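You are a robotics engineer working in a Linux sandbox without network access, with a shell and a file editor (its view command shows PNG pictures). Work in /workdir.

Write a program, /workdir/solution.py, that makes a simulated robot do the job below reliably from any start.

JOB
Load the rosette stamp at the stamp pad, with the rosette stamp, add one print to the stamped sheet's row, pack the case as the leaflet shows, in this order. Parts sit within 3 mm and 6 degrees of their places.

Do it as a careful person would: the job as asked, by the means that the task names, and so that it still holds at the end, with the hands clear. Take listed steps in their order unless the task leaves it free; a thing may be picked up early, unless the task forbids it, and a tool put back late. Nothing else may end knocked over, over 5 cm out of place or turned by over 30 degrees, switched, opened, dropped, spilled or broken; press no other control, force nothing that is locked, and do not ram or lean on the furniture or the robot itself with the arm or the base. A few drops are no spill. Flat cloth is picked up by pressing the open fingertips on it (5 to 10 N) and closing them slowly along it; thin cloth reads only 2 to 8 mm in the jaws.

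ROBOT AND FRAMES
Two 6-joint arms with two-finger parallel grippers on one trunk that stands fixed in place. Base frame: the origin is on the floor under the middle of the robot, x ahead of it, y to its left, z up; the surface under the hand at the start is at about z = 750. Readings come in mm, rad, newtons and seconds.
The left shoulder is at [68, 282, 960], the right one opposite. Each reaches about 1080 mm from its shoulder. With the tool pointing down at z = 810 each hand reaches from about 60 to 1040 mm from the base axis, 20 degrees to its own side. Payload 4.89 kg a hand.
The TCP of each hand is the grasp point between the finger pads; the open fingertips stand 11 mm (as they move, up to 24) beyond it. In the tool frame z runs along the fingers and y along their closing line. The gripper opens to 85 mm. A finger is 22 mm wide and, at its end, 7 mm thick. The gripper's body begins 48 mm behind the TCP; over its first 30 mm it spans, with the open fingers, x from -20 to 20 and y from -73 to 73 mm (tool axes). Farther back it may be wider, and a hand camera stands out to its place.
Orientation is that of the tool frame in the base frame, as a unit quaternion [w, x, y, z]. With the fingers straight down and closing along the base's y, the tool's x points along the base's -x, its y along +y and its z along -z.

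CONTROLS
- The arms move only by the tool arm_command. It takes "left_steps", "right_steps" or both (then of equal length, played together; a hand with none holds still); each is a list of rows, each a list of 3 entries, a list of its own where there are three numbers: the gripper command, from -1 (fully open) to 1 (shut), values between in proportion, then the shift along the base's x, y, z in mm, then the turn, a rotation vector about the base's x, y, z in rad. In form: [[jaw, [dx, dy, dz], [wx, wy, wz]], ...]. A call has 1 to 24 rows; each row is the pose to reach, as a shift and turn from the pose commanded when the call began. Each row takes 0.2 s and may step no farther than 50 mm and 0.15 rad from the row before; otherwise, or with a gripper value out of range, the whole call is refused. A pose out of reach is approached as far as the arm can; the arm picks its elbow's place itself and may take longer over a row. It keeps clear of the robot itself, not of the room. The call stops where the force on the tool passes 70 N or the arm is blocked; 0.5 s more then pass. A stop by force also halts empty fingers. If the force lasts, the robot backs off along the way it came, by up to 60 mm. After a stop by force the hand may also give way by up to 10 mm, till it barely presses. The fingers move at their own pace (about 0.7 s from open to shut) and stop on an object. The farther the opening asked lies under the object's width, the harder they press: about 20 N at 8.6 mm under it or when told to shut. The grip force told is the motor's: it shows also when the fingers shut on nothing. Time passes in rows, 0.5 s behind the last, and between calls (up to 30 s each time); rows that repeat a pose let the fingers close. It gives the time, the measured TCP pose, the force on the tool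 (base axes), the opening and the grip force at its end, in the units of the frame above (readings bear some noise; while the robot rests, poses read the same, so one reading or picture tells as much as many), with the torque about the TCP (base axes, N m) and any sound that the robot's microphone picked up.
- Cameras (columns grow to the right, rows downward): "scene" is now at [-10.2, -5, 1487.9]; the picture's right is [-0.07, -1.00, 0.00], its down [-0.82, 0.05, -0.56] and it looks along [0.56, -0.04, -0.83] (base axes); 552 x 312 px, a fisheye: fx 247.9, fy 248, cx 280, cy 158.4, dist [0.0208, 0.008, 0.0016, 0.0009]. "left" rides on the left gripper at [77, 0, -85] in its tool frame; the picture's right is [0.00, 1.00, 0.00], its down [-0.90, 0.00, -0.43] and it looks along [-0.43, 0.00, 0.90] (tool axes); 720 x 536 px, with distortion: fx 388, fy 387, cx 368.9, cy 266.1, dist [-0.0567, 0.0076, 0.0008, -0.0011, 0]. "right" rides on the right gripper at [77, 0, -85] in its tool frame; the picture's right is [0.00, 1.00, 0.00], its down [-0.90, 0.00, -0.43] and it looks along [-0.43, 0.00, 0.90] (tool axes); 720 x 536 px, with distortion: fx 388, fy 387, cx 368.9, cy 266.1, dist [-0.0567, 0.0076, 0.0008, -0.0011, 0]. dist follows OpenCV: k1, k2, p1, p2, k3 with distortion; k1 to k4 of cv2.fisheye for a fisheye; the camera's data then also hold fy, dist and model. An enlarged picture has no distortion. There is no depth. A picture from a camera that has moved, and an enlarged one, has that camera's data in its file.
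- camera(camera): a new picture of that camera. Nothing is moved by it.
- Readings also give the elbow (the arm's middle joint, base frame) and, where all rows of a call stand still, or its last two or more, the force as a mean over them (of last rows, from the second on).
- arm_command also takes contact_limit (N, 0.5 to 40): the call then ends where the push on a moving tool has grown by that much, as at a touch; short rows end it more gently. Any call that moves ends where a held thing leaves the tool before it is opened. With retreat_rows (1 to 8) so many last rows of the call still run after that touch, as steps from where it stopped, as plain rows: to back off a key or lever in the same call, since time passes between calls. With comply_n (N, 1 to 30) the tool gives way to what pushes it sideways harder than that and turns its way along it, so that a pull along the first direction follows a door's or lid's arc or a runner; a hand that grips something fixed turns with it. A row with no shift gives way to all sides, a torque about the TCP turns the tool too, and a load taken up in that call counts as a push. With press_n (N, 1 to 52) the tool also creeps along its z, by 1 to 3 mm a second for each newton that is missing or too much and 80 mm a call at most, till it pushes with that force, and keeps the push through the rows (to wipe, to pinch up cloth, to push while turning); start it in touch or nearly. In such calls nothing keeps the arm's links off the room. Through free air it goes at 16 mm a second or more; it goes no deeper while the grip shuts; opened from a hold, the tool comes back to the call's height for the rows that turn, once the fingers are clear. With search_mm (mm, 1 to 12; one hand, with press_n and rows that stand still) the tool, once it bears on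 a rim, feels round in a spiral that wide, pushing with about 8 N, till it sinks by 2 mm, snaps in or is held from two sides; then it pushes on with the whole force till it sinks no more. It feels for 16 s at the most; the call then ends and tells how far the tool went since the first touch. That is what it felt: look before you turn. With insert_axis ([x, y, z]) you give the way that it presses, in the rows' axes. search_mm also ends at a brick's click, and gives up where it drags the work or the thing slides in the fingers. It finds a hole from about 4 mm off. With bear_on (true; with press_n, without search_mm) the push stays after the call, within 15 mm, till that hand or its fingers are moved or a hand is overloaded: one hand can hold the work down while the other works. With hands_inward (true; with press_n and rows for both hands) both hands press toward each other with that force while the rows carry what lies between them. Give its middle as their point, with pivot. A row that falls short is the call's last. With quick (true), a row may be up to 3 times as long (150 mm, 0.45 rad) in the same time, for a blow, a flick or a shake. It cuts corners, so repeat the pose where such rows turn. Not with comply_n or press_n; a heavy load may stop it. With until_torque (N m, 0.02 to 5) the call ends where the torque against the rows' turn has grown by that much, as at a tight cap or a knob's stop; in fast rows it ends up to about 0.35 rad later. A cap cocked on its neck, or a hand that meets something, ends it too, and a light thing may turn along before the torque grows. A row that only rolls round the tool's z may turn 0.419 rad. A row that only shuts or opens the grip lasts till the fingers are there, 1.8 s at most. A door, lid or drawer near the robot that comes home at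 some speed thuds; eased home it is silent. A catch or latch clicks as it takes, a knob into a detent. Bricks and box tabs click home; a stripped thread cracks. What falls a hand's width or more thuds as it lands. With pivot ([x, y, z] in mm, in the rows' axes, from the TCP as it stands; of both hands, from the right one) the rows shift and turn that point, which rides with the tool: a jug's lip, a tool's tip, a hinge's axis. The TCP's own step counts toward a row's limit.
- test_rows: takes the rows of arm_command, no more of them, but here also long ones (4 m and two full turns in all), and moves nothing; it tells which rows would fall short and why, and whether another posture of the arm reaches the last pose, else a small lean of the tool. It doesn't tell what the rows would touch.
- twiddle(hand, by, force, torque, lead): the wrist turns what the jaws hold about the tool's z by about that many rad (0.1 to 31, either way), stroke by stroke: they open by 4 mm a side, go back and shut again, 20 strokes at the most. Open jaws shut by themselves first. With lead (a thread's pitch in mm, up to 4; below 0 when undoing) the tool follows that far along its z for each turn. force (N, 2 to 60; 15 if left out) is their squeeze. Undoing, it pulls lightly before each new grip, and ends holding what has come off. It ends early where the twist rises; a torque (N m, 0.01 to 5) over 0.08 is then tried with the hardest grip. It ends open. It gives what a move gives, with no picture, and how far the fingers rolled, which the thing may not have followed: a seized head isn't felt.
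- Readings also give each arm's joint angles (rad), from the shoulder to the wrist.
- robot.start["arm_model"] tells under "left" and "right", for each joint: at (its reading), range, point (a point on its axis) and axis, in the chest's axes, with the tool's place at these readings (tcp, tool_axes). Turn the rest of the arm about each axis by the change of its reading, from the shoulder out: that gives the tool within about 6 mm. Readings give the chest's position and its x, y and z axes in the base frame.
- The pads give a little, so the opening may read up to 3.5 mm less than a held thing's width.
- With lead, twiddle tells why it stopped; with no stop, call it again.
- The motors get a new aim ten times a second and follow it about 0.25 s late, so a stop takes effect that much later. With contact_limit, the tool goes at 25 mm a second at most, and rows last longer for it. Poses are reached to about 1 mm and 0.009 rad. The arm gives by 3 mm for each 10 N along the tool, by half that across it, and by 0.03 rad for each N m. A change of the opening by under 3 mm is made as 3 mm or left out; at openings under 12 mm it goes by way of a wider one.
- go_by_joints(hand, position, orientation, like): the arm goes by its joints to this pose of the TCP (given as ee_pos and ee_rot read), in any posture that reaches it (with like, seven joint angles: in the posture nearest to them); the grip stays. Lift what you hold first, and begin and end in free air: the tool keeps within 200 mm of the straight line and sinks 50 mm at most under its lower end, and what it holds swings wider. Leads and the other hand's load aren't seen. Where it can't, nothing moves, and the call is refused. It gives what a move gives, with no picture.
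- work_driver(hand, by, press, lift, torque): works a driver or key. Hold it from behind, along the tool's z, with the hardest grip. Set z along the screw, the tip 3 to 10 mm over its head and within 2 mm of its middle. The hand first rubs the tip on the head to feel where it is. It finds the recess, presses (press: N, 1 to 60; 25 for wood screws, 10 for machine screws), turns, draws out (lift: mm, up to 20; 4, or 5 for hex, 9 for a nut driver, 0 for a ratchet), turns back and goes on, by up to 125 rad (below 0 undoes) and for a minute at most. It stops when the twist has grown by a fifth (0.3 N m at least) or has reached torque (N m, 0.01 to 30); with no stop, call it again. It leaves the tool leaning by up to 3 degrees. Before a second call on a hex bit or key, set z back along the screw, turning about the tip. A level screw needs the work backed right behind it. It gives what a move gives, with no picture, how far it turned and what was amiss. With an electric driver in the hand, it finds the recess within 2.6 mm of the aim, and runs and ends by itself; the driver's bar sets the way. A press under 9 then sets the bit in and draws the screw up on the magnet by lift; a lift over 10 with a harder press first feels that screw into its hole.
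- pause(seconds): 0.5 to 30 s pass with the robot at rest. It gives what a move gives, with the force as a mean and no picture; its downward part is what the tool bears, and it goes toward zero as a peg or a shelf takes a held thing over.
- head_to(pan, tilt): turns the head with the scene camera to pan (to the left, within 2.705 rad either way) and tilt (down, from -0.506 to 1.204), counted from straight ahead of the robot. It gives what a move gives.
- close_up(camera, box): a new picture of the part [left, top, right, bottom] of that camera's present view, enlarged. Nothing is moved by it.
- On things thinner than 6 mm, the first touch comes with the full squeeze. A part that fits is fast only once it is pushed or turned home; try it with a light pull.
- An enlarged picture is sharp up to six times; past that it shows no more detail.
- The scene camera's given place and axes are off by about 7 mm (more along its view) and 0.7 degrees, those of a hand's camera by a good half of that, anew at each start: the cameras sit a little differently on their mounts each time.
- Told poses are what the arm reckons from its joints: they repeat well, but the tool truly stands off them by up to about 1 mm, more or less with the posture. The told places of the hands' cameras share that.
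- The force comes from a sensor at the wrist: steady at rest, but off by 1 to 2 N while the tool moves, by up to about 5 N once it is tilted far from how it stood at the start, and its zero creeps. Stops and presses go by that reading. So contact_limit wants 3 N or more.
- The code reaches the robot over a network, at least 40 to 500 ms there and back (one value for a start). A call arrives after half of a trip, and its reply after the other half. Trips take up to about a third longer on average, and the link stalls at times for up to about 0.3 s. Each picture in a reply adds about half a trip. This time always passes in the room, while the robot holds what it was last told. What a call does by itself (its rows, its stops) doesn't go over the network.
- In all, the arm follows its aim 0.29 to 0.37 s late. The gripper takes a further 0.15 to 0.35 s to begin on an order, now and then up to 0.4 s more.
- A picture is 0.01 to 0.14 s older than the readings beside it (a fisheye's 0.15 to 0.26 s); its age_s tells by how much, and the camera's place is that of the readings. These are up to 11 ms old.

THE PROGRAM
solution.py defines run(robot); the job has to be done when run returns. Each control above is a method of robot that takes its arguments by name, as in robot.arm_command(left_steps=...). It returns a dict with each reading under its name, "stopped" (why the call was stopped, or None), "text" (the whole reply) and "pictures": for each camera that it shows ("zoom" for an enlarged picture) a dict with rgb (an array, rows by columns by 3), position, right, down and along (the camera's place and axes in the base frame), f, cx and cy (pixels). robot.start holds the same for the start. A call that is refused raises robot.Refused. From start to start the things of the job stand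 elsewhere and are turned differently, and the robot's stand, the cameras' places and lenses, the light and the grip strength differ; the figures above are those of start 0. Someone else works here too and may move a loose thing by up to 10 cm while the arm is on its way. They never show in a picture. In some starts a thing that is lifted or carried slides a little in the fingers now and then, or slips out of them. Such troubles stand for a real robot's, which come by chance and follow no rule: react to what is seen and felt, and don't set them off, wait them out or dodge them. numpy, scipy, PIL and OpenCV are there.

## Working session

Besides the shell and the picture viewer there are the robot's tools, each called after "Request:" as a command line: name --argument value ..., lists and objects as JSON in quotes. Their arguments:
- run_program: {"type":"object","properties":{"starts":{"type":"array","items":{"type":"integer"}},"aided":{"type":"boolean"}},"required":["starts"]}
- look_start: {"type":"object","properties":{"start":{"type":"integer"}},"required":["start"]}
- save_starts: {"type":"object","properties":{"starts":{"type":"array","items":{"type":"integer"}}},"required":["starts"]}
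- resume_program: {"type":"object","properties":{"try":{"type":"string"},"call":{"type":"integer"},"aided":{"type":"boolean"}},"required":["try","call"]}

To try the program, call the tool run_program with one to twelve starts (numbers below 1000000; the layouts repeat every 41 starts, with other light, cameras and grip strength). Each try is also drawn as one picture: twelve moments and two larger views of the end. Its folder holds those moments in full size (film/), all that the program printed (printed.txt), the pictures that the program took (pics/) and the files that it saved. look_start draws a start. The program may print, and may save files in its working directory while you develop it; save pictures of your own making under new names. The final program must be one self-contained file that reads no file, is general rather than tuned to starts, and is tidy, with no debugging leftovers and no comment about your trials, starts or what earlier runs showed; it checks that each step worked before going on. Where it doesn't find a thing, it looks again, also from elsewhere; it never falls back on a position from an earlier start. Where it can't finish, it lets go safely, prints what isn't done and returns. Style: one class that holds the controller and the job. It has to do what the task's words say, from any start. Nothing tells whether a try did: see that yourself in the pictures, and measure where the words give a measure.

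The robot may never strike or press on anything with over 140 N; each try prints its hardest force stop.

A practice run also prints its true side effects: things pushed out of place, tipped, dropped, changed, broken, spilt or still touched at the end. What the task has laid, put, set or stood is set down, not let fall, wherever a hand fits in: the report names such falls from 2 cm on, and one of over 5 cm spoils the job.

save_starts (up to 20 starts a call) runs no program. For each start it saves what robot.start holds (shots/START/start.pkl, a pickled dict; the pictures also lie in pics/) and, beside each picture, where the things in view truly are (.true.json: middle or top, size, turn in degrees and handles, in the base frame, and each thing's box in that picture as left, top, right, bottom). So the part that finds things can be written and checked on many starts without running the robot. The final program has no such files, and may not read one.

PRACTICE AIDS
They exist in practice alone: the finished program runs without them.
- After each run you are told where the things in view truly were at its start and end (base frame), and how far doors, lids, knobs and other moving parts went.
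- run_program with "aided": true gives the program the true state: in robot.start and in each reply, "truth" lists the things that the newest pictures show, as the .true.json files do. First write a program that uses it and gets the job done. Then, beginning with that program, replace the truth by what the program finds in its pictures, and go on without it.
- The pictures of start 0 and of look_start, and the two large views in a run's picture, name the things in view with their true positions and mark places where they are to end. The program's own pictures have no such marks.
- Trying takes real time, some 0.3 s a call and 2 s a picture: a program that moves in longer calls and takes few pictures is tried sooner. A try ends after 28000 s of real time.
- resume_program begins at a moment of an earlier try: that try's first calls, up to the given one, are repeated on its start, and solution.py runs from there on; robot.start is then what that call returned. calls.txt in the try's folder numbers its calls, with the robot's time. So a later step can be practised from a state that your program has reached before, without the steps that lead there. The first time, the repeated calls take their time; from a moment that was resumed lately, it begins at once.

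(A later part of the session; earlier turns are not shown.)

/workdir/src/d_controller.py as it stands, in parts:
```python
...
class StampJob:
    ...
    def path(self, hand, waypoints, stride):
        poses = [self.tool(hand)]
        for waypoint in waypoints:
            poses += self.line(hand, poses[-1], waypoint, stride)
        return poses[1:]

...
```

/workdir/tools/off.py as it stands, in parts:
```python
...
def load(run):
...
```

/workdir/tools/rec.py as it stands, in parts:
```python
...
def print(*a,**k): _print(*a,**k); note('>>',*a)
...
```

Request:
run_program --starts '[17,18,26,27,28,30,32,33,34,35,36,38]' --aided true

```text
start 17: the program ran to its end; ended at 651 s after 322 calls; force stops 0; side effects: none; picture: runs/023_start17/film.png
truly, at the start (base frame, mm): rosette stamp middle [909.0, 263.0, 763.0], turned -116.0 degrees; stamp pad middle [883.0, 400.0, 757.0], turned -60.0 degrees; stamped sheet middle [822.0, 109.0, 750.0], its own corners [[674.0, 215.0, 750.0], [673.0, 5.0, 750.0], [970.0, 4.0, 750.0], [971.0, 214.0, 750.0]], 100% lying open; stamp case middle [602.0, -152.0, 756.0], turned -79.0 degrees; stamp pad lid middle [882.0, 400.0, 758.0], turned -60.0 degrees; star stamp middle [786.0, 247.0, 763.0], turned -164.0 degrees; sun stamp middle [922.0, -118.0, 767.0], turned -95.0 degrees; moon stamp middle [927.0, -160.0, 767.0], turned -65.0 degrees; flower stamp middle [880.0, -75.0, 767.0], turned -59.0 degrees; arrow stamp middle [881.0, -162.0, 767.0], turned -75.0 degrees; clear hood middle [781.0, -130.0, 778.0], turned -92.0 degrees; rocker blotter middle [680.0, -565.0, 778.0], turned -84.0 degrees; seal press lever middle [720.0, -813.0, 832.0], turned to -0.0 degrees (shut 0.0, open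 31.0); seal press die middle [720.0, -757.0, 770.0], slid to -0.0 (shut 0.0, open 4.0); phrase stamp middle [780.0, -535.0, 794.0], turned -95.0 degrees; phrase stamp wheel middle [780.0, -539.0, 762.0], turned to 0.0 degrees (shut 0.0, open 270.0)
truly, at the end (base frame, mm): rosette stamp middle [623.0, -154.0, 769.0], turned 101.0 degrees; stamp pad middle [589.0, -86.0, 763.0], turned -80.0 degrees; stamped sheet middle [822.0, 109.0, 750.0], its own corners [[674.0, 215.0, 750.0], [673.0, 5.0, 750.0], [970.0, 4.0, 750.0], [971.0, 214.0, 750.0]], 100% lying open; stamp case middle [602.0, -152.0, 756.0], turned -79.0 degrees; stamp pad lid middle [588.0, -86.0, 764.0], turned -80.0 degrees; star stamp middle [629.0, -186.0, 769.0], turned 138.0 degrees; heart stamp middle [635.0, -219.0, 769.0], turned -80.0 degrees; sun stamp middle [642.0, -251.0, 769.0], turned -80.0 degrees; moon stamp middle [584.0, -161.0, 769.0], turned -78.0 degrees; flower stamp middle [590.0, -194.0, 769.0], turned -151.0 degrees; arrow stamp middle [596.0, -227.0, 769.0], turned -79.0 degrees; clear hood middle [603.0, -153.0, 784.0], turned -80.0 degrees
truly, parts that move: seal press lever turns from 0 (shut) to 31 (open) degrees: -0 at the start, -0 to 0.4 on the way, 0 at the end; seal press die slides from 0 (shut) to 4 (open) mm: -0 at the start, -0 to 0.1 on the way, 0 at the end; phrase stamp wheel turns from 0 (shut) to 270 (open) degrees: 0 at the start, 0 to 0 on the way, 0 at the end; red ink pad lid turns from 0 (shut) to 125 (open) degrees: -0 at the start, -0 to -0 on the way, -0 at the end; pre-inked stamp top slides from 0 (shut) to 8 (open) mm: -0 at the start, -0 to 1.9 on the way, -0 at the end; numbering machine knob slides from 0 (shut) to 15 (open) mm: -0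 at the start, -0 to -0 on the way, -0 at the end; blue ink pad lid turns from 0 (shut) to 125 (open) degrees: -0 at the start, -0 to -0 on the way, -0 at the end
The print is made and the case is packed.
real 1181 cpu 64 pictures 114 187

start 18: the program ran to its end; ended at 668 s after 350 calls; force stops 0; side effects: none; picture: runs/023_start18/film.png
truly, at the start (base frame, mm): rosette stamp middle [911.0, 178.0, 763.0], turned -109.0 degrees; stamp pad middle [795.0, 246.0, 757.0], turned -88.0 degrees; stamped sheet middle [772.0, 9.0, 750.0], its own corners [[624.0, 115.0, 750.0], [623.0, -95.0, 750.0], [920.0, -96.0, 750.0], [921.0, 114.0, 750.0]], 100% lying open; stamp case middle [593.0, -261.0, 756.0], turned -91.0 degrees; stamp pad lid middle [794.0, 246.0, 758.0], turned -88.0 degrees; star stamp middle [723.0, 224.0, 763.0], turned -58.0 degrees; heart stamp middle [871.0, -186.0, 767.0], turned -68.0 degrees; sun stamp middle [863.0, -232.0, 767.0], turned -104.0 degrees; moon stamp middle [861.0, -273.0, 767.0], turned -75.0 degrees; flower stamp middle [829.0, -183.0, 767.0], turned -68.0 degrees; arrow stamp middle [815.0, -268.0, 767.0], turned -85.0 degrees; clear hood middle [710.0, -255.0, 778.0], turned -87.0 degrees; drop stamp middle [813.0, -312.0, 767.0], turned -119.0 degrees; leaf stamp middle [818.0, -230.0, 767.0], turned -71.0 degrees; invoice middle [705.0, -475.0, 750.0], its own corners [[596.0, -407.0, 750.0], [604.0, -555.0, 750.0], [814.0, -544.0, 750.0], [806.0, -396.0, 750.0]], 100% lying open; picture stamp tray middle [842.0, -250.0, 756.0], turned -97.0 degrees
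truly, at the end (base frame, mm): rosette stamp middle [613.0, -267.0, 769.0], turned 89.0 degrees; stamp pad middle [594.0, -193.0, 763.0], turned -91.0 degrees; stamped sheet middle [772.0, 9.0, 750.0], its own corners [[624.0, 115.0, 750.0], [623.0, -95.0, 750.0], [920.0, -96.0, 750.0], [921.0, 114.0, 750.0]], 100% lying open; stamp case middle [593.0, -261.0, 756.0], turned -91.0 degrees; stamp pad lid middle [593.0, -194.0, 764.0], turned -91.0 degrees; star stamp middle [612.0, -300.0, 769.0], turned -91.0 degrees; heart stamp middle [612.0, -332.0, 769.0], turned -91.0 degrees; sun stamp middle [611.0, -366.0, 769.0], turned 179.0 degrees; moon stamp middle [573.0, -267.0, 769.0], turned -90.0 degrees; flower stamp middle [572.0, -300.0, 769.0], turned -163.0 degrees; arrow stamp middle [572.0, -333.0, 769.0], turned -92.0 degrees; clear hood middle [593.0, -261.0, 784.0], turned -91.0 degrees; rocker blotter middle [630.0, -665.0, 778.0], turned -84.0 degrees
truly, parts that move: red ink pad lid turns from 0 (shut) to 125 (open) degrees: -0 at the start, -0 to -0 on the way, -0 at the end
Trying again: the lid slipped out of the fingers.
Trying again: the lid slipped out of the fingers.
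Trying again: the lid slipped out of the fingers.
Trying again: the lid has been moved.
The print is made and the case is packed.
real 1266 cpu 68 pictures 119 183

start 26: the program ran to its end; ended at 580 s after 293 calls; force stops 0; side effects: none; picture: runs/023_start26/film.png
truly, at the start (base frame, mm): rosette stamp middle [869.0, 205.0, 763.0], turned -112.0 degrees; stamp pad middle [812.0, 333.0, 757.0], turned -67.0 degrees; stamped sheet middle [822.0, 9.0, 750.0], its own corners [[674.0, 115.0, 750.0], [673.0, -95.0, 750.0], [970.0, -96.0, 750.0], [971.0, 114.0, 750.0]], 100% lying open; stamp case middle [658.0, -249.0, 756.0], turned -94.0 degrees; stamp pad lid middle [811.0, 332.0, 758.0], turned -67.0 degrees; star stamp middle [737.0, 225.0, 763.0], turned -52.0 degrees; heart stamp middle [922.0, -194.0, 767.0], turned -63.0 degrees; sun stamp middle [918.0, -241.0, 767.0], turned -99.0 degrees; moon stamp middle [920.0, -282.0, 767.0], turned -70.0 degrees; flower stamp middle [880.0, -195.0, 767.0], turned -63.0 degrees; arrow stamp middle [874.0, -281.0, 767.0], turned -80.0 degrees; clear hood middle [774.0, -246.0, 778.0], turned -89.0 degrees; leaf stamp middle [873.0, -243.0, 767.0], turned -66.0 degrees; drop stamp middle [875.0, -325.0, 767.0], turned -114.0 degrees; picture stamp tray middle [898.0, -261.0, 756.0], turned -92.0 degrees; invoice middle [755.0, -475.0, 750.0], its own corners [[646.0, -407.0, 750.0], [654.0, -555.0, 750.0], [864.0, -544.0, 750.0], [856.0, -396.0, 750.0]], 100% lying open
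truly, at the end (base frame, mm): rosette stamp middle [678.0, -257.0, 769.0], turned 86.0 degrees; stamp pad middle [662.0, -182.0, 763.0], turned -94.0 degrees; stamped sheet middle [822.0, 9.0, 750.0], its own corners [[674.0, 115.0, 750.0], [673.0, -95.0, 750.0], [970.0, -96.0, 750.0], [971.0, 114.0, 750.0]], 100% lying open; stamp case middle [658.0, -249.0, 756.0], turned -94.0 degrees; stamp pad lid middle [660.0, -182.0, 764.0], turned -94.0 degrees; star stamp middle [675.0, -289.0, 769.0], turned -93.0 degrees; heart stamp middle [674.0, -322.0, 769.0], turned -94.0 degrees; sun stamp middle [671.0, -355.0, 769.0], turned -154.0 degrees; moon stamp middle [638.0, -253.0, 769.0], turned -94.0 degrees; flower stamp middle [636.0, -287.0, 769.0], turned -165.0 degrees; arrow stamp middle [634.0, -320.0, 769.0], turned -93.0 degrees; clear hood middle [658.0, -249.0, 784.0], turned -93.0 degrees; rocker blotter middle [680.0, -665.0, 778.0], turned -84.0 degrees
truly, parts that move: red ink pad lid turns from 0 (shut) to 125 (open) degrees: -0 at the start, -0 to -0 on the way, -0 at the end
The print is made and the case is packed.
real 1126 cpu 63 pictures 101 175

start 27: the program ran to its end; ended at 576 s after 307 calls; force stops 0; side effects: none; picture: runs/023_start27/film.png
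truly, at the start (base frame, mm): rosette stamp middle [907.0, 99.0, 763.0], turned -127.0 degrees; stamp pad middle [782.0, 247.0, 757.0], turned -64.0 degrees; stamped sheet middle [772.0, -41.0, 750.0], its own corners [[624.0, 65.0, 750.0], [623.0, -145.0, 750.0], [920.0, -146.0, 750.0], [921.0, 64.0, 750.0]], 100% lying open; stamp case middle [598.0, -292.0, 756.0], turned -90.0 degrees; stamp pad lid middle [781.0, 247.0, 758.0], turned -64.0 degrees; star stamp middle [738.0, 109.0, 763.0], turned 123.0 degrees; heart stamp middle [863.0, -238.0, 767.0], turned -61.0 degrees; sun stamp middle [860.0, -285.0, 767.0], turned -97.0 degrees; moon stamp middle [864.0, -327.0, 767.0], turned -67.0 degrees; flower stamp middle [820.0, -241.0, 767.0], turned -60.0 degrees; arrow stamp middle [818.0, -328.0, 767.0], turned -77.0 degrees; clear hood middle [720.0, -291.0, 778.0], turned -88.0 degrees; invoice middle [705.0, -525.0, 750.0], its own corners [[596.0, -457.0, 750.0], [604.0, -605.0, 750.0], [814.0, -594.0, 750.0], [806.0, -446.0, 750.0]], 100% lying open; drop stamp middle [821.0, -371.0, 767.0], turned -111.0 degrees; leaf stamp middle [816.0, -289.0, 767.0], turned -64.0 degrees; tick stamp middle [865.0, -372.0, 767.0], turned -91.0 degrees
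truly, at the end (base frame, mm): rosette stamp middle [618.0, -298.0, 769.0], turned 89.0 degrees; stamp pad middle [598.0, -225.0, 763.0], turned -91.0 degrees; stamped sheet middle [772.0, -41.0, 750.0], its own corners [[624.0, 65.0, 750.0], [623.0, -145.0, 750.0], [920.0, -146.0, 750.0], [921.0, 64.0, 750.0]], 100% lying open; stamp case middle [598.0, -292.0, 756.0], turned -90.0 degrees; stamp pad lid middle [597.0, -225.0, 764.0], turned -90.0 degrees; star stamp middle [618.0, -331.0, 769.0], turned 54.0 degrees; heart stamp middle [617.0, -364.0, 769.0], turned -90.0 degrees; sun stamp middle [618.0, -397.0, 769.0], turned -150.0 degrees; moon stamp middle [578.0, -298.0, 769.0], turned -89.0 degrees; flower stamp middle [578.0, -331.0, 769.0], turned -163.0 degrees; arrow stamp middle [579.0, -364.0, 769.0], turned -91.0 degrees; clear hood middle [598.0, -291.0, 784.0], turned -90.0 degrees; rocker blotter middle [630.0, -715.0, 778.0], turned -84.0 degrees
truly, parts that move: red ink pad lid turns from 0 (shut) to 125 (open) degrees: -0 at the start, -0 to -0 on the way, -0 at the end; phrase stamp wheel turns from 0 (shut) to 270 (open) degrees: 0 at the start, 0 to 0 on the way, 0 at the end
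The print is made and the case is packed.
real 1119 cpu 65 pictures 105 161

start 28: the program ran to its end; ended at 611 s after 313 calls; force stops 0; side effects: none; picture: runs/023_start28/film.png
truly, at the start (base frame, mm): rosette stamp middle [887.0, 267.0, 763.0], turned -121.0 degrees; stamp pad middle [806.0, 396.0, 757.0], turned -98.0 degrees; stamped sheet middle [772.0, 109.0, 750.0], its own corners [[624.0, 215.0, 750.0], [623.0, 5.0, 750.0], [920.0, 4.0, 750.0], [921.0, 214.0, 750.0]], 100% lying open; stamp case middle [553.0, -148.0, 756.0], turned -97.0 degrees; stamp pad lid middle [805.0, 396.0, 758.0], turned -98.0 degrees; star stamp middle [627.0, 253.0, 763.0], turned -22.0 degrees; heart stamp middle [868.0, -74.0, 767.0], turned -66.0 degrees; sun stamp middle [862.0, -120.0, 767.0], turned -101.0 degrees; moon stamp middle [862.0, -161.0, 767.0], turned -72.0 degrees; flower stamp middle [825.0, -72.0, 767.0], turned -65.0 degrees; arrow stamp middle [816.0, -159.0, 767.0], turned -82.0 degrees; clear hood middle [698.0, -150.0, 778.0], turned -101.0 degrees; drop stamp middle [816.0, -202.0, 767.0], turned -116.0 degrees; leaf stamp middle [817.0, -120.0, 767.0], turned -68.0 degrees; tick stamp middle [859.0, -207.0, 767.0], turned -95.0 degrees; picture stamp tray middle [841.0, -139.0, 756.0], turned -94.0 degrees
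truly, at the end (base frame, mm): rosette stamp middle [572.0, -154.0, 769.0], turned 82.0 degrees; stamp pad middle [562.0, -79.0, 763.0], turned -97.0 degrees; stamped sheet middle [772.0, 109.0, 750.0], its own corners [[624.0, 215.0, 750.0], [623.0, 5.0, 750.0], [920.0, 4.0, 750.0], [921.0, 214.0, 750.0]], 100% lying open; stamp case middle [553.0, -147.0, 756.0], turned -97.0 degrees; stamp pad lid middle [561.0, -78.0, 764.0], turned -97.0 degrees; star stamp middle [568.0, -188.0, 769.0], turned -97.0 degrees; heart stamp middle [564.0, -220.0, 769.0], turned -97.0 degrees; sun stamp middle [561.0, -253.0, 769.0], turned -68.0 degrees; flower stamp middle [529.0, -183.0, 769.0], turned -25.0 degrees; arrow stamp middle [526.0, -215.0, 769.0], turned -97.0 degrees; clear hood middle [554.0, -146.0, 784.0], turned -97.0 degrees; rocker blotter middle [630.0, -565.0, 778.0], turned -84.0 degrees; seal press lever middle [670.0, -813.0, 832.0], turned to -0.0 degrees (shut 0.0, open 31.0)
truly, parts that move: red ink pad lid turns from 0 (shut) to 125 (open) degrees: -0 at the start, -0 to -0 on the way, -0 at the end; phrase stamp wheel turns from 0 (shut) to 270 (open) degrees: 0 at the start, 0 to 0 on the way, 0 at the end; seal press lever turns from 0 (shut) to 31 (open) degrees: -0 at the start, -0 to -0 on the way, -0 at the end
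The print is made and the case is packed.
real 1166 cpu 64 pictures 107 181

start 30: the program ran to its end; ended at 601 s after 313 calls; force stops 0; side effects: none; picture: runs/023_start30/film.png
truly, at the start (base frame, mm): rosette stamp middle [874.0, 88.0, 763.0], turned -118.0 degrees; stamp pad middle [812.0, 180.0, 757.0], turned -85.0 degrees; stamped sheet middle [772.0, -91.0, 750.0], its own corners [[624.0, 15.0, 750.0], [623.0, -195.0, 750.0], [920.0, -196.0, 750.0], [921.0, 14.0, 750.0]], 100% lying open; stamp case middle [558.0, -347.0, 756.0], turned -64.0 degrees; stamp pad lid middle [811.0, 180.0, 758.0], turned -85.0 degrees; star stamp middle [791.0, 91.0, 763.0], turned -80.0 degrees; heart stamp middle [880.0, -235.0, 767.0], turned -61.0 degrees; sun stamp middle [878.0, -282.0, 767.0], turned -97.0 degrees; moon stamp middle [881.0, -323.0, 767.0], turned -67.0 degrees; flower stamp middle [838.0, -237.0, 767.0], turned -61.0 degrees; arrow stamp middle [835.0, -324.0, 767.0], turned -78.0 degrees; clear hood middle [730.0, -338.0, 778.0], turned -95.0 degrees; invoice middle [705.0, -575.0, 750.0], its own corners [[596.0, -507.0, 750.0], [604.0, -655.0, 750.0], [814.0, -644.0, 750.0], [806.0, -496.0, 750.0]], 100% lying open; drop stamp middle [838.0, -367.0, 767.0], turned -112.0 degrees; leaf stamp middle [833.0, -285.0, 767.0], turned -64.0 degrees; picture stamp tray middle [859.0, -302.0, 756.0], turned -90.0 degrees
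truly, at the end (base frame, mm): rosette stamp middle [579.0, -343.0, 769.0], turned 116.0 degrees; stamp pad middle [528.0, -286.0, 763.0], turned -65.0 degrees; stamped sheet middle [772.0, -91.0, 750.0], its own corners [[624.0, 15.0, 750.0], [623.0, -195.0, 750.0], [920.0, -196.0, 750.0], [921.0, 14.0, 750.0]], 100% lying open; stamp case middle [558.0, -347.0, 756.0], turned -64.0 degrees; stamp pad lid middle [527.0, -287.0, 764.0], turned -65.0 degrees; star stamp middle [592.0, -373.0, 769.0], turned -137.0 degrees; heart stamp middle [606.0, -403.0, 769.0], turned -65.0 degrees; sun stamp middle [621.0, -433.0, 769.0], turned -125.0 degrees; moon stamp middle [543.0, -361.0, 769.0], turned -63.0 degrees; flower stamp middle [556.0, -391.0, 769.0], turned -137.0 degrees; arrow stamp middle [571.0, -420.0, 769.0], turned -64.0 degrees; clear hood middle [558.0, -348.0, 784.0], turned -65.0 degrees; rocker blotter middle [630.0, -765.0, 778.0], turned -84.0 degrees
truly, parts that move: red ink pad lid turns from 0 (shut) to 125 (open) degrees: -0 at the start, -0 to -0 on the way, -0 at the end
Trying again: the rosette has been moved.
The print is made and the case is packed.
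real 1230 cpu 64 pictures 109 174

start 32: the program ran to its end; ended at 629 s after 317 calls; force stops 0; side effects: none; picture: runs/023_start32/film.png
truly, at the start (base frame, mm): rosette stamp middle [878.0, 166.0, 763.0], turned -114.0 degrees; stamp pad middle [853.0, 256.0, 757.0], turned -86.0 degrees; stamped sheet middle [772.0, 9.0, 750.0], its own corners [[624.0, 115.0, 750.0], [623.0, -95.0, 750.0], [920.0, -96.0, 750.0], [921.0, 114.0, 750.0]], 100% lying open; stamp case middle [585.0, -237.0, 756.0], turned -82.0 degrees; stamp pad lid middle [852.0, 256.0, 758.0], turned -86.0 degrees; star stamp middle [757.0, 176.0, 763.0], turned 81.0 degrees; heart stamp middle [877.0, -158.0, 767.0], turned -61.0 degrees; sun stamp middle [874.0, -204.0, 767.0], turned -97.0 degrees; moon stamp middle [877.0, -246.0, 767.0], turned -68.0 degrees; flower stamp middle [834.0, -160.0, 767.0], turned -61.0 degrees; arrow stamp middle [831.0, -247.0, 767.0], turned -78.0 degrees; clear hood middle [725.0, -237.0, 778.0], turned 96.0 degrees; invoice middle [705.0, -475.0, 750.0], its own corners [[596.0, -407.0, 750.0], [604.0, -555.0, 750.0], [814.0, -544.0, 750.0], [806.0, -396.0, 750.0]], 100% lying open; drop stamp middle [834.0, -290.0, 767.0], turned -112.0 degrees; leaf stamp middle [829.0, -208.0, 767.0], turned -64.0 degrees; tick stamp middle [877.0, -292.0, 767.0], turned -91.0 degrees
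truly, at the end (base frame, mm): rosette stamp middle [606.0, -240.0, 769.0], turned 97.0 degrees; stamp pad middle [575.0, -170.0, 763.0], turned -83.0 degrees; stamped sheet middle [772.0, 9.0, 750.0], its own corners [[624.0, 115.0, 750.0], [623.0, -95.0, 750.0], [920.0, -96.0, 750.0], [921.0, 114.0, 750.0]], 100% lying open; stamp case middle [585.0, -237.0, 756.0], turned -82.0 degrees; stamp pad lid middle [574.0, -170.0, 764.0], turned -83.0 degrees; star stamp middle [610.0, -273.0, 769.0], turned 61.0 degrees; heart stamp middle [615.0, -305.0, 769.0], turned -83.0 degrees; sun stamp middle [618.0, -338.0, 769.0], turned -143.0 degrees; moon stamp middle [566.0, -245.0, 769.0], turned -82.0 degrees; flower stamp middle [570.0, -278.0, 769.0], turned -155.0 degrees; arrow stamp middle [574.0, -311.0, 769.0], turned -83.0 degrees; clear hood middle [585.0, -237.0, 784.0], turned 98.0 degrees; rocker blotter middle [630.0, -665.0, 778.0], turned -84.0 degrees
truly, parts that move: red ink pad lid turns from 0 (shut) to 125 (open) degrees: -0 at the start, -0 to -0 on the way, -0 at the end
The print is made and the case is packed.
real 1268 cpu 65 pictures 109 193

start 33: the program ran to its end; ended at 556 s after 294 calls; force stops 0; side effects: none; picture: runs/023_start33/film.png
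truly, at the start (base frame, mm): rosette stamp middle [901.0, 196.0, 763.0], turned -138.0 degrees; stamp pad middle [851.0, 365.0, 757.0], turned -96.0 degrees; stamped sheet middle [822.0, 60.0, 750.0], its own corners [[674.0, 165.0, 750.0], [673.0, -45.0, 750.0], [970.0, -46.0, 750.0], [971.0, 164.0, 750.0]], 100% lying open; stamp case middle [636.0, -200.0, 756.0], turned -103.0 degrees; stamp pad lid middle [849.0, 365.0, 758.0], turned -96.0 degrees; star stamp middle [778.0, 226.0, 763.0], turned -122.0 degrees; heart stamp middle [927.0, -108.0, 767.0], turned -61.0 degrees; sun stamp middle [924.0, -154.0, 767.0], turned -97.0 degrees; moon stamp middle [927.0, -196.0, 767.0], turned -68.0 degrees; flower stamp middle [884.0, -110.0, 767.0], turned -61.0 degrees; arrow stamp middle [881.0, -196.0, 767.0], turned -78.0 degrees; clear hood middle [784.0, -193.0, 778.0], turned -95.0 degrees
truly, at the end (base frame, mm): rosette stamp middle [655.0, -210.0, 769.0], turned 77.0 degrees; stamp pad middle [652.0, -134.0, 763.0], turned -102.0 degrees; stamped sheet middle [822.0, 60.0, 750.0], its own corners [[674.0, 165.0, 750.0], [673.0, -45.0, 750.0], [970.0, -46.0, 750.0], [971.0, 164.0, 750.0]], 100% lying open; stamp case middle [636.0, -200.0, 756.0], turned -103.0 degrees; stamp pad lid middle [651.0, -134.0, 764.0], turned -103.0 degrees; star stamp middle [648.0, -242.0, 769.0], turned -175.0 degrees; heart stamp middle [641.0, -274.0, 769.0], turned -102.0 degrees; sun stamp middle [634.0, -306.0, 769.0], turned -103.0 degrees; moon stamp middle [616.0, -201.0, 769.0], turned -102.0 degrees; flower stamp middle [609.0, -233.0, 769.0], turned -31.0 degrees; arrow stamp middle [602.0, -266.0, 769.0], turned -104.0 degrees; clear hood middle [637.0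, -199.0, 784.0], turned -103.0 degrees
truly, parts that move: red ink pad lid turns from 0 (shut) to 125 (open) degrees: -0 at the start, -0 to -0 on the way, -0 at the end
The print is made and the case is packed.
real 1090 cpu 63 pictures 101 158

start 34: the program ran to its end; ended at 677 s after 300 calls; force stops 0; side effects: none; picture: runs/023_start34/film.png
truly, at the start (base frame, mm): rosette stamp middle [784.0, 228.0, 763.0], turned -111.0 degrees; stamp pad middle [712.0, 364.0, 757.0], turned -43.0 degrees; stamped sheet middle [672.0, 59.0, 750.0], its own corners [[524.0, 165.0, 750.0], [523.0, -45.0, 750.0], [820.0, -46.0, 750.0], [821.0, 164.0, 750.0]], 100% lying open; stamp case middle [475.0, -205.0, 756.0], turned -98.0 degrees; stamp pad lid middle [711.0, 363.0, 758.0], turned -43.0 degrees; star stamp middle [589.0, 278.0, 763.0], turned 29.0 degrees; heart stamp middle [766.0, -128.0, 767.0], turned -62.0 degrees; sun stamp middle [762.0, -175.0, 767.0], turned -98.0 degrees; moon stamp middle [765.0, -216.0, 767.0], turned -69.0 degrees; flower stamp middle [724.0, -129.0, 767.0], turned -62.0 degrees; arrow stamp middle [719.0, -216.0, 767.0], turned -79.0 degrees; clear hood middle [619.0, -184.0, 778.0], turned -88.0 degrees; leaf stamp middle [718.0, -177.0, 767.0], turned -65.0 degrees; drop stamp middle [721.0, -259.0, 767.0], turned -113.0 degrees; picture stamp tray middle [743.0, -195.0, 756.0], turned -91.0 degrees; tick stamp middle [765.0, -262.0, 767.0], turned -92.0 degrees
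truly, at the end (base frame, mm): rosette stamp middle [495.0, -214.0, 769.0], turned 82.0 degrees; stamp pad middle [484.0, -139.0, 763.0], turned -98.0 degrees; stamped sheet middle [672.0, 59.0, 750.0], its own corners [[524.0, 165.0, 750.0], [523.0, -45.0, 750.0], [820.0, -46.0, 750.0], [821.0, 164.0, 750.0]], 100% lying open; stamp case middle [476.0, -205.0, 756.0], turned -98.0 degrees; stamp pad lid middle [483.0, -139.0, 764.0], turned -98.0 degrees; star stamp middle [490.0, -247.0, 769.0], turned -25.0 degrees; heart stamp middle [485.0, -279.0, 769.0], turned -98.0 degrees; sun stamp middle [481.0, -311.0, 769.0], turned -67.0 degrees; flower stamp middle [450.0, -241.0, 769.0], turned -27.0 degrees; arrow stamp middle [446.0, -273.0, 769.0], turned -98.0 degrees; clear hood middle [476.0, -205.0, 784.0], turned -98.0 degrees; rocker blotter middle [530.0, -615.0, 778.0], turned -84.0 degrees; seal press lever middle [570.0, -863.0, 832.0], turned to -0.0 degrees (shut 0.0, open 31.0); phrase stamp middle [630.0, -585.0, 794.0], turned -95.0 degrees; seal press die middle [570.0, -807.0, 770.0], slid to -0.0 (shut 0.0, open 4.0); phrase stamp wheel middle [630.0, -589.0, 762.0], turned to 0.0 degrees (shut 0.0, open 270.0)
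truly, parts that move: red ink pad lid turns from 0 (shut) to 125 (open) degrees: -0 at the start, -0 to -0 on the way, -0 at the end; seal press lever turns from 0 (shut) to 31 (open) degrees: -0 at the start, -0 to -0 on the way, -0 at the end; phrase stamp wheel turns from 0 (shut) to 270 (open) degrees: 0 at the start, 0 to 0 on the way, 0 at the end; blue ink pad lid turns from 0 (shut) to 125 (open) degrees: -0 at the start, -0 to -0 on the way, -0 at the end; pre-inked stamp top slides from 0 (shut) to 8 (open) mm: -0 at the start, -0 to -0 on the way, -0 at the end; seal press die slides from 0 (shut) to 4 (open) mm: -0 at the start, -0 to -0 on the way, -0 at the end
The print is made and the case is packed.
real 1291 cpu 61 pictures 103 219

start 35: the program ran to its end; ended at 654 s after 322 calls; force stops 0; side effects: none; picture: runs/023_start35/film.png
truly, at the start (base frame, mm): rosette stamp middle [756.0, 204.0, 763.0], turned -113.0 degrees; stamp pad middle [801.0, 298.0, 757.0], turned -48.0 degrees; stamped sheet middle [722.0, 59.0, 750.0], its own corners [[574.0, 165.0, 750.0], [573.0, -45.0, 750.0], [870.0, -46.0, 750.0], [871.0, 164.0, 750.0]], 100% lying open; stamp case middle [520.0, -211.0, 756.0], turned -69.0 degrees; stamp pad lid middle [800.0, 297.0, 758.0], turned -48.0 degrees; star stamp middle [616.0, 228.0, 763.0], turned -170.0 degrees; heart stamp middle [814.0, -95.0, 767.0], turned -55.0 degrees; sun stamp middle [817.0, -142.0, 767.0], turned -91.0 degrees; moon stamp middle [825.0, -182.0, 767.0], turned -61.0 degrees; flower stamp middle [772.0, -102.0, 767.0], turned -54.0 degrees; arrow stamp middle [779.0, -188.0, 767.0], turned -71.0 degrees; clear hood middle [673.0, -188.0, 778.0], turned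 -89.0 degrees; leaf stamp middle [773.0, -150.0, 767.0], turned -58.0 degrees; drop stamp middle [787.0, -231.0, 767.0], turned -105.0 degrees; invoice middle [655.0, -425.0, 750.0], its own corners [[546.0, -357.0, 750.0], [554.0, -505.0, 750.0], [764.0, -494.0, 750.0], [756.0, -346.0, 750.0]], 100% lying open; picture stamp tray middle [800.0, -164.0, 756.0], turned -83.0 degrees
truly, at the end (base frame, mm): rosette stamp middle [541.0, -209.0, 769.0], turned 111.0 degrees; stamp pad middle [495.0, -148.0, 763.0], turned -69.0 degrees; stamped sheet middle [722.0, 59.0, 750.0], its own corners [[574.0, 165.0, 750.0], [573.0, -45.0, 750.0], [870.0, -46.0, 750.0], [871.0, 164.0, 750.0]], 100% lying open; stamp case middle [520.0, -211.0, 756.0], turned -69.0 degrees; stamp pad lid middle [495.0, -147.0, 765.0], turned -69.0 degrees; star stamp middle [553.0, -239.0, 769.0], turned 146.0 degrees; heart stamp middle [565.0, -270.0, 769.0], turned -68.0 degrees; sun stamp middle [578.0, -301.0, 769.0], turned -128.0 degrees; moon stamp middle [503.0, -223.0, 769.0], turned -68.0 degrees; flower stamp middle [516.0, -254.0, 769.0], turned -141.0 degrees; arrow stamp middle [528.0, -285.0, 769.0], turned -68.0 degrees; clear hood middle [521.0, -211.0, 784.0], turned -68.0 degrees; rocker blotter middle [580.0, -615.0, 778.0], turned -84.0 degrees; seal press lever middle [620.0, -863.0, 832.0], turned to -0.0 degrees (shut 0.0, open 31.0); seal press die middle [620.0, -807.0, 770.0], slid to -0.0 (shut 0.0, open 4.0); phrase stamp middle [680.0, -585.0, 794.0], turned -95.0 degrees
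truly, parts that move: red ink pad lid turns from 0 (shut) to 125 (open) degrees: -0 at the start, -0 to -0 on the way, -0 at the end; seal press lever turns from 0 (shut) to 31 (open) degrees: -0 at the start, -0 to -0 on the way, -0 at the end; phrase stamp wheel turns from 0 (shut) to 270 (open) degrees: 0 at the start, 0 to 0 on the way, 0 at the end; pre-inked stamp top slides from 0 (shut) to 8 (open) mm: -0 at the start, -0 to -0 on the way, -0 at the end; blue ink pad lid turns from 0 (shut) to 125 (open) degrees: -0 at the start, -0 to -0 on the way, -0 at the end; seal press die slides from 0 (shut) to 4 (open) mm: -0 at the start, -0 to -0 on the way, -0 at the end
Trying again: the pad slipped out of the fingers.
Trying again: the star has been moved.
The print is made and the case is packed.
real 1193 cpu 66 pictures 111 177

start 36: the program ran to its end; ended at 626 s after 314 calls; force stops 0; side effects: none; picture: runs/023_start36/film.png
truly, at the start (base frame, mm): rosette stamp middle [841.0, 268.0, 763.0], turned -112.0 degrees; stamp pad middle [818.0, 407.0, 757.0], turned -75.0 degrees; stamped sheet middle [772.0, 109.0, 750.0], its own corners [[624.0, 215.0, 750.0], [623.0, 5.0, 750.0], [920.0, 4.0, 750.0], [921.0, 214.0, 750.0]], 100% lying open; stamp case middle [596.0, -133.0, 756.0], turned -95.0 degrees; stamp pad lid middle [817.0, 407.0, 758.0], turned -75.0 degrees; star stamp middle [783.0, 239.0, 763.0], turned 172.0 degrees; heart stamp middle [858.0, -68.0, 767.0], turned -54.0 degrees; sun stamp middle [860.0, -114.0, 767.0], turned -90.0 degrees; moon stamp middle [869.0, -155.0, 767.0], turned -61.0 degrees; flower stamp middle [816.0, -75.0, 767.0], turned -54.0 degrees; arrow stamp middle [823.0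, -161.0, 767.0], turned -71.0 degrees; clear hood middle [720.0, -147.0, 778.0], turned -89.0 degrees; leaf stamp middle [817.0, -123.0, 767.0], turned -57.0 degrees; drop stamp middle [831.0, -204.0, 767.0], turned -105.0 degrees; picture stamp tray middle [844.0, -137.0, 756.0], turned -83.0 degrees; invoice middle [705.0, -375.0, 750.0], its own corners [[596.0, -307.0, 750.0], [604.0, -455.0, 750.0], [814.0, -444.0, 750.0], [806.0, -296.0, 750.0]], 100% lying open
truly, at the end (base frame, mm): rosette stamp middle [616.0, -140.0, 769.0], turned -95.0 degrees; stamp pad middle [602.0, -66.0, 763.0], turned -95.0 degrees; stamped sheet middle [772.0, 110.0, 750.0], its own corners [[624.0, 215.0, 750.0], [624.0, 5.0, 750.0], [921.0, 5.0, 750.0], [921.0, 215.0, 750.0]], 100% lying open; stamp case middle [596.0, -133.0, 756.0], turned -95.0 degrees; stamp pad lid middle [601.0, -65.0, 764.0], turned -95.0 degrees; star stamp middle [612.0, -173.0, 769.0], turned 122.0 degrees; heart stamp middle [610.0, -206.0, 769.0], turned -95.0 degrees; sun stamp middle [607.0, -238.0, 769.0], turned -35.0 degrees; flower stamp middle [573.0, -169.0, 769.0], turned -22.0 degrees; arrow stamp middle [570.0, -202.0, 769.0], turned -95.0 degrees; clear hood middle [596.0, -132.0, 784.0], turned -95.0 degrees; rocker blotter middle [630.0, -565.0, 778.0], turned -84.0 degrees; seal press lever middle [670.0, -813.0, 832.0], turned to -0.0 degrees (shut 0.0, open 31.0)
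truly, parts that move: red ink pad lid turns from 0 (shut) to 125 (open) degrees: -0 at the start, -0 to -0 on the way, -0 at the end; seal press lever turns from 0 (shut) to 31 (open) degrees: -0 at the start, -0 to -0 on the way, -0 at the end
Trying again: the pad has been moved.
The print is made and the case is packed.
real 1255 cpu 64 pictures 108 187

start 38: the program ran to its end; ended at 601 s after 292 calls; force stops 0; side effects: none; picture: runs/023_start38/film.png
truly, at the start (base frame, mm): rosette stamp middle [813.0, 262.0, 763.0], turned -122.0 degrees; stamp pad middle [917.0, 355.0, 757.0], turned -93.0 degrees; stamped sheet middle [772.0, 109.0, 750.0], its own corners [[624.0, 215.0, 750.0], [623.0, 5.0, 750.0], [920.0, 4.0, 750.0], [921.0, 214.0, 750.0]], 100% lying open; stamp case middle [603.0, -154.0, 756.0], turned -82.0 degrees; stamp pad lid middle [916.0, 355.0, 758.0], turned -93.0 degrees; star stamp middle [866.0, 243.0, 763.0], turned -175.0 degrees; heart stamp middle [877.0, -58.0, 767.0], turned -61.0 degrees; sun stamp middle [874.0, -104.0, 767.0], turned -97.0 degrees; moon stamp middle [877.0, -146.0, 767.0], turned -68.0 degrees; flower stamp middle [834.0, -60.0, 767.0], turned -61.0 degrees; arrow stamp middle [831.0, -147.0, 767.0], turned -78.0 degrees; clear hood middle [733.0, -163.0, 778.0], turned -88.0 degrees; invoice middle [705.0, -375.0, 750.0], its own corners [[596.0, -307.0, 750.0], [604.0, -455.0, 750.0], [814.0, -444.0, 750.0], [806.0, -296.0, 750.0]], 100% lying open; leaf stamp middle [829.0, -108.0, 767.0], turned -64.0 degrees; drop stamp middle [834.0, -190.0, 767.0], turned -112.0 degrees; picture stamp tray middle [855.0, -125.0, 756.0], turned -90.0 degrees
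truly, at the end (base frame, mm): rosette stamp middle [625.0, -157.0, 769.0], turned 99.0 degrees; stamp pad middle [593.0, -87.0, 763.0], turned -82.0 degrees; stamped sheet middle [772.0, 109.0, 750.0], its own corners [[624.0, 215.0, 750.0], [623.0, 5.0, 750.0], [920.0, 4.0, 750.0], [921.0, 214.0, 750.0]], 100% lying open; stamp case middle [603.0, -154.0, 756.0], turned -82.0 degrees; stamp pad lid middle [592.0, -87.0, 764.0], turned -82.0 degrees; star stamp middle [629.0, -190.0, 769.0], turned 135.0 degrees; heart stamp middle [633.0, -222.0, 769.0], turned -82.0 degrees; sun stamp middle [639.0, -255.0, 769.0], turned -173.0 degrees; moon stamp middle [584.0, -162.0, 769.0], turned -83.0 degrees; flower stamp middle [589.0, -195.0, 769.0], turned -154.0 degrees; arrow stamp middle [594.0, -228.0, 769.0], turned -82.0 degrees; clear hood middle [604.0, -154.0, 784.0], turned -82.0 degrees; rocker blotter middle [630.0, -565.0, 778.0], turned -84.0 degrees; seal press lever middle [670.0, -813.0, 832.0], turned to -0.0 degrees (shut 0.0, open 31.0)
truly, parts that move: seal press lever turns from 0 (shut) to 31 (open) degrees: -0 at the start, -0 to -0 on the way, -0 at the end; red ink pad lid turns from 0 (shut) to 125 (open) degrees: -0 at the start, -0 to -0 on the way, -0 at the end
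The print is made and the case is packed.
real 1141 cpu 63 pictures 101 179
```

```bash
cd /workdir; echo "=== 18"; grep -v '^>>' runs/023_start18/trace.txt | grep -B4 -A2 "SETBACK" | cut -c1-160; echo "=== 17"; grep -n "STOP\|SOUND\|SETBACK" runs/023_start17/trace.txt | head; cat > /tmp/t.py <<'E'
import sys,re; sys.path.insert(0,'/workdir/tools')
from off import *
log,_=pickle.load(open('/workdir/runs/023_start17/log.pkl','rb'))
for k,(n,a,r) in enumerate(log):
    if n=='arm_command':
        h='left' if 'left_steps' in a else 'right'
        if 'reach' in r['text'] or 'sound' in r['text'].lower() or np.linalg.norm(r[h+'_ft_force'])>6: print(k,h,r[h+'_ee_pos'],r[h+'_ft_force'],[l for l in r['text'].split('\n') if 'reach' in l or 'ound' in l])
P=np.array([r['right_ee_pos'] for n,a,r in log if 'right_ee_pos' in r]); print(P.min(0),P.max(0))
seen={}
for k,(n,a,r) in enumerate(log):
    for t in r.get('truth') or []:
        if any(w in t['name'] for w in('pre-inked','seal','numbering')): seen.setdefault(t['name'],[]).append((k,t.get('centre')))
for n,v in seen.items(): print(n,v[0],v[-1])
E
python3 /tmp/t.py
```

```text
=== 18
#43 t83 exam lid True [793.8 245.0 752.5 | -87.6 t0.0] 0.98 true [794.0, 246.0] 752.0 -88.0 t0
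#43 t83 grip lid ('left', [0.0, -0.0, 0.0], [52.0, 0.0, 25.0])
#45 t88  still lid True [793.9 245.1 752.0 | -87.6 t0.0] 0.97 true [794.0, 246.0] 752.0 -88.0 t0
   #49 STOP stopped in row 10 (left hand): the held thing left the tool; the commanded pose is now the measured one
#49 SETBACK the lid slipped out of the fingers
#51 t101 spot [537.0 38.2 750.0 | 0.0 t0.0]
#53 t104 exam lid False guess [625.0 118.8 750.0 | -45.7 t0.0] 0.06 true [680.0, 161.0] 750.0 -64.0 t0
#57 t111 exam lid True [679.8 159.9 750.4 | -64.1 t0.0] 0.97 true [680.0, 161.0] 750.0 -64.0 t0
#57 t111 grip lid ('left', [0.0, -0.0, 0.0], [52.0, 0.0, 25.0])
#59 t115  still lid True [679.6 160.0 750.2 | -64.1 t0.0] 0.97 true [680.0, 161.0] 750.0 -64.0 t0
   #62 STOP stopped in row 8 (left hand): the held thing left the tool; the commanded pose is now the measured one
#62 SETBACK the lid slipped out of the fingers
#64 t126 spot [537.0 38.2 750.0 | 0.0 t0.0]
#66 t129 exam lid True [680.1 156.6 750.2 | -63.8 t0.0] 0.99 true [681.0, 157.0] 750.0 -64.0 t0
--
#160 t308 exam lid True [536.3 38.6 750.3 | -21.8 t0.0] 1.00 true [537.0, 39.0] 750.0 -22.0 t0
#160 t308 grip lid ('left', [0.0, -0.0, 0.0], [52.0, 0.0, 25.0])
#162 t312  still lid True [536.9 37.9 750.1 | -21.8 t0.0] 1.00 true [537.0, 39.0] 750.0 -22.0 t0
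   #166 STOP stopped in row 8 (left hand): the held thing left the tool; the commanded pose is now the measured one
#166 SETBACK the lid slipped out of the fingers
#168 t326 exam lid False guess [558.6 -66.6 750.0 | -54.8 t0.0] 0.08 true [551.0, -18.0] 750.0 -35.0 t0
#172 t333 exam lid True [550.0 -19.2 750.3 | -34.5 t0.0] 1.00 true [551.0, -18.0] 750.0 -35.0 t0
#172 t333 grip lid ('left', [0.0, -0.0, 0.0], [52.0, 0.0, 25.0])
#174 t336  still lid False [550.0 -19.2 750.3 | -34.5 t0.0] 0.06 true [544.0, 34.0] 750.0 -36.0 t0
#174 SETBACK the lid has been moved
#176 t340 exam lid False guess [550.0 -19.2 750.3 | -34.5 t0.0] 0.06 true [537.0, 80.0] 750.0 -38.0 t0
#180 t347 exam lid True [537.0 79.4 750.4 | -37.9 t0.0] 1.00 true [537.0, 80.0] 750.0 -38.0 t0
=== 17
82 left [594.1, 244.6, 799.8] [-1.8, 0.9, 11.0] []
83 left [594.4, 244.5, 799.8] [-1.3, 0.8, 10.8] []
97 left [961.0, 121.9, 802.5] [-0.6, 0.9, 7.3] []
98 left [961.0, 121.9, 802.5] [-1.4, 1.1, 8.7] []
99 left [961.0, 121.9, 802.5] [-1.9, 1.0, 10.1] []
100 left [961.0, 121.9, 802.5] [-1.4, 1.1, 10.3] []
248 right [715.1, -766.9, 846.5] [-3.4, 0.5, 9.5] []
[ 329.4 -766.9  790.4] [ 938.3    5.4 1050.3]
seal press lever (0, [720.0, -813.0, 832.0]) (249, [720.0, -813.0, 832.0])
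seal press die (0, [720.0, -757.0, 770.0]) (249, [720.0, -757.0, 770.0])
pre-inked stamp top (242, [865.0, -535.0, 796.0]) (259, [865.0, -535.0, 796.0])
pre-inked stamp (242, [865.0, -535.0, 765.0]) (259, [865.0, -535.0, 765.0])
numbering machine knob (244, [875.0, -635.0, 819.0]) (247, [875.0, -635.0, 819.0])
numbering machine (246, [875.0, -635.0, 794.0]) (247, [875.0, -635.0, 794.0])
seal press (248, [720.0, -805.0, 778.0]) (249, [720.0, -805.0, 778.0])
```

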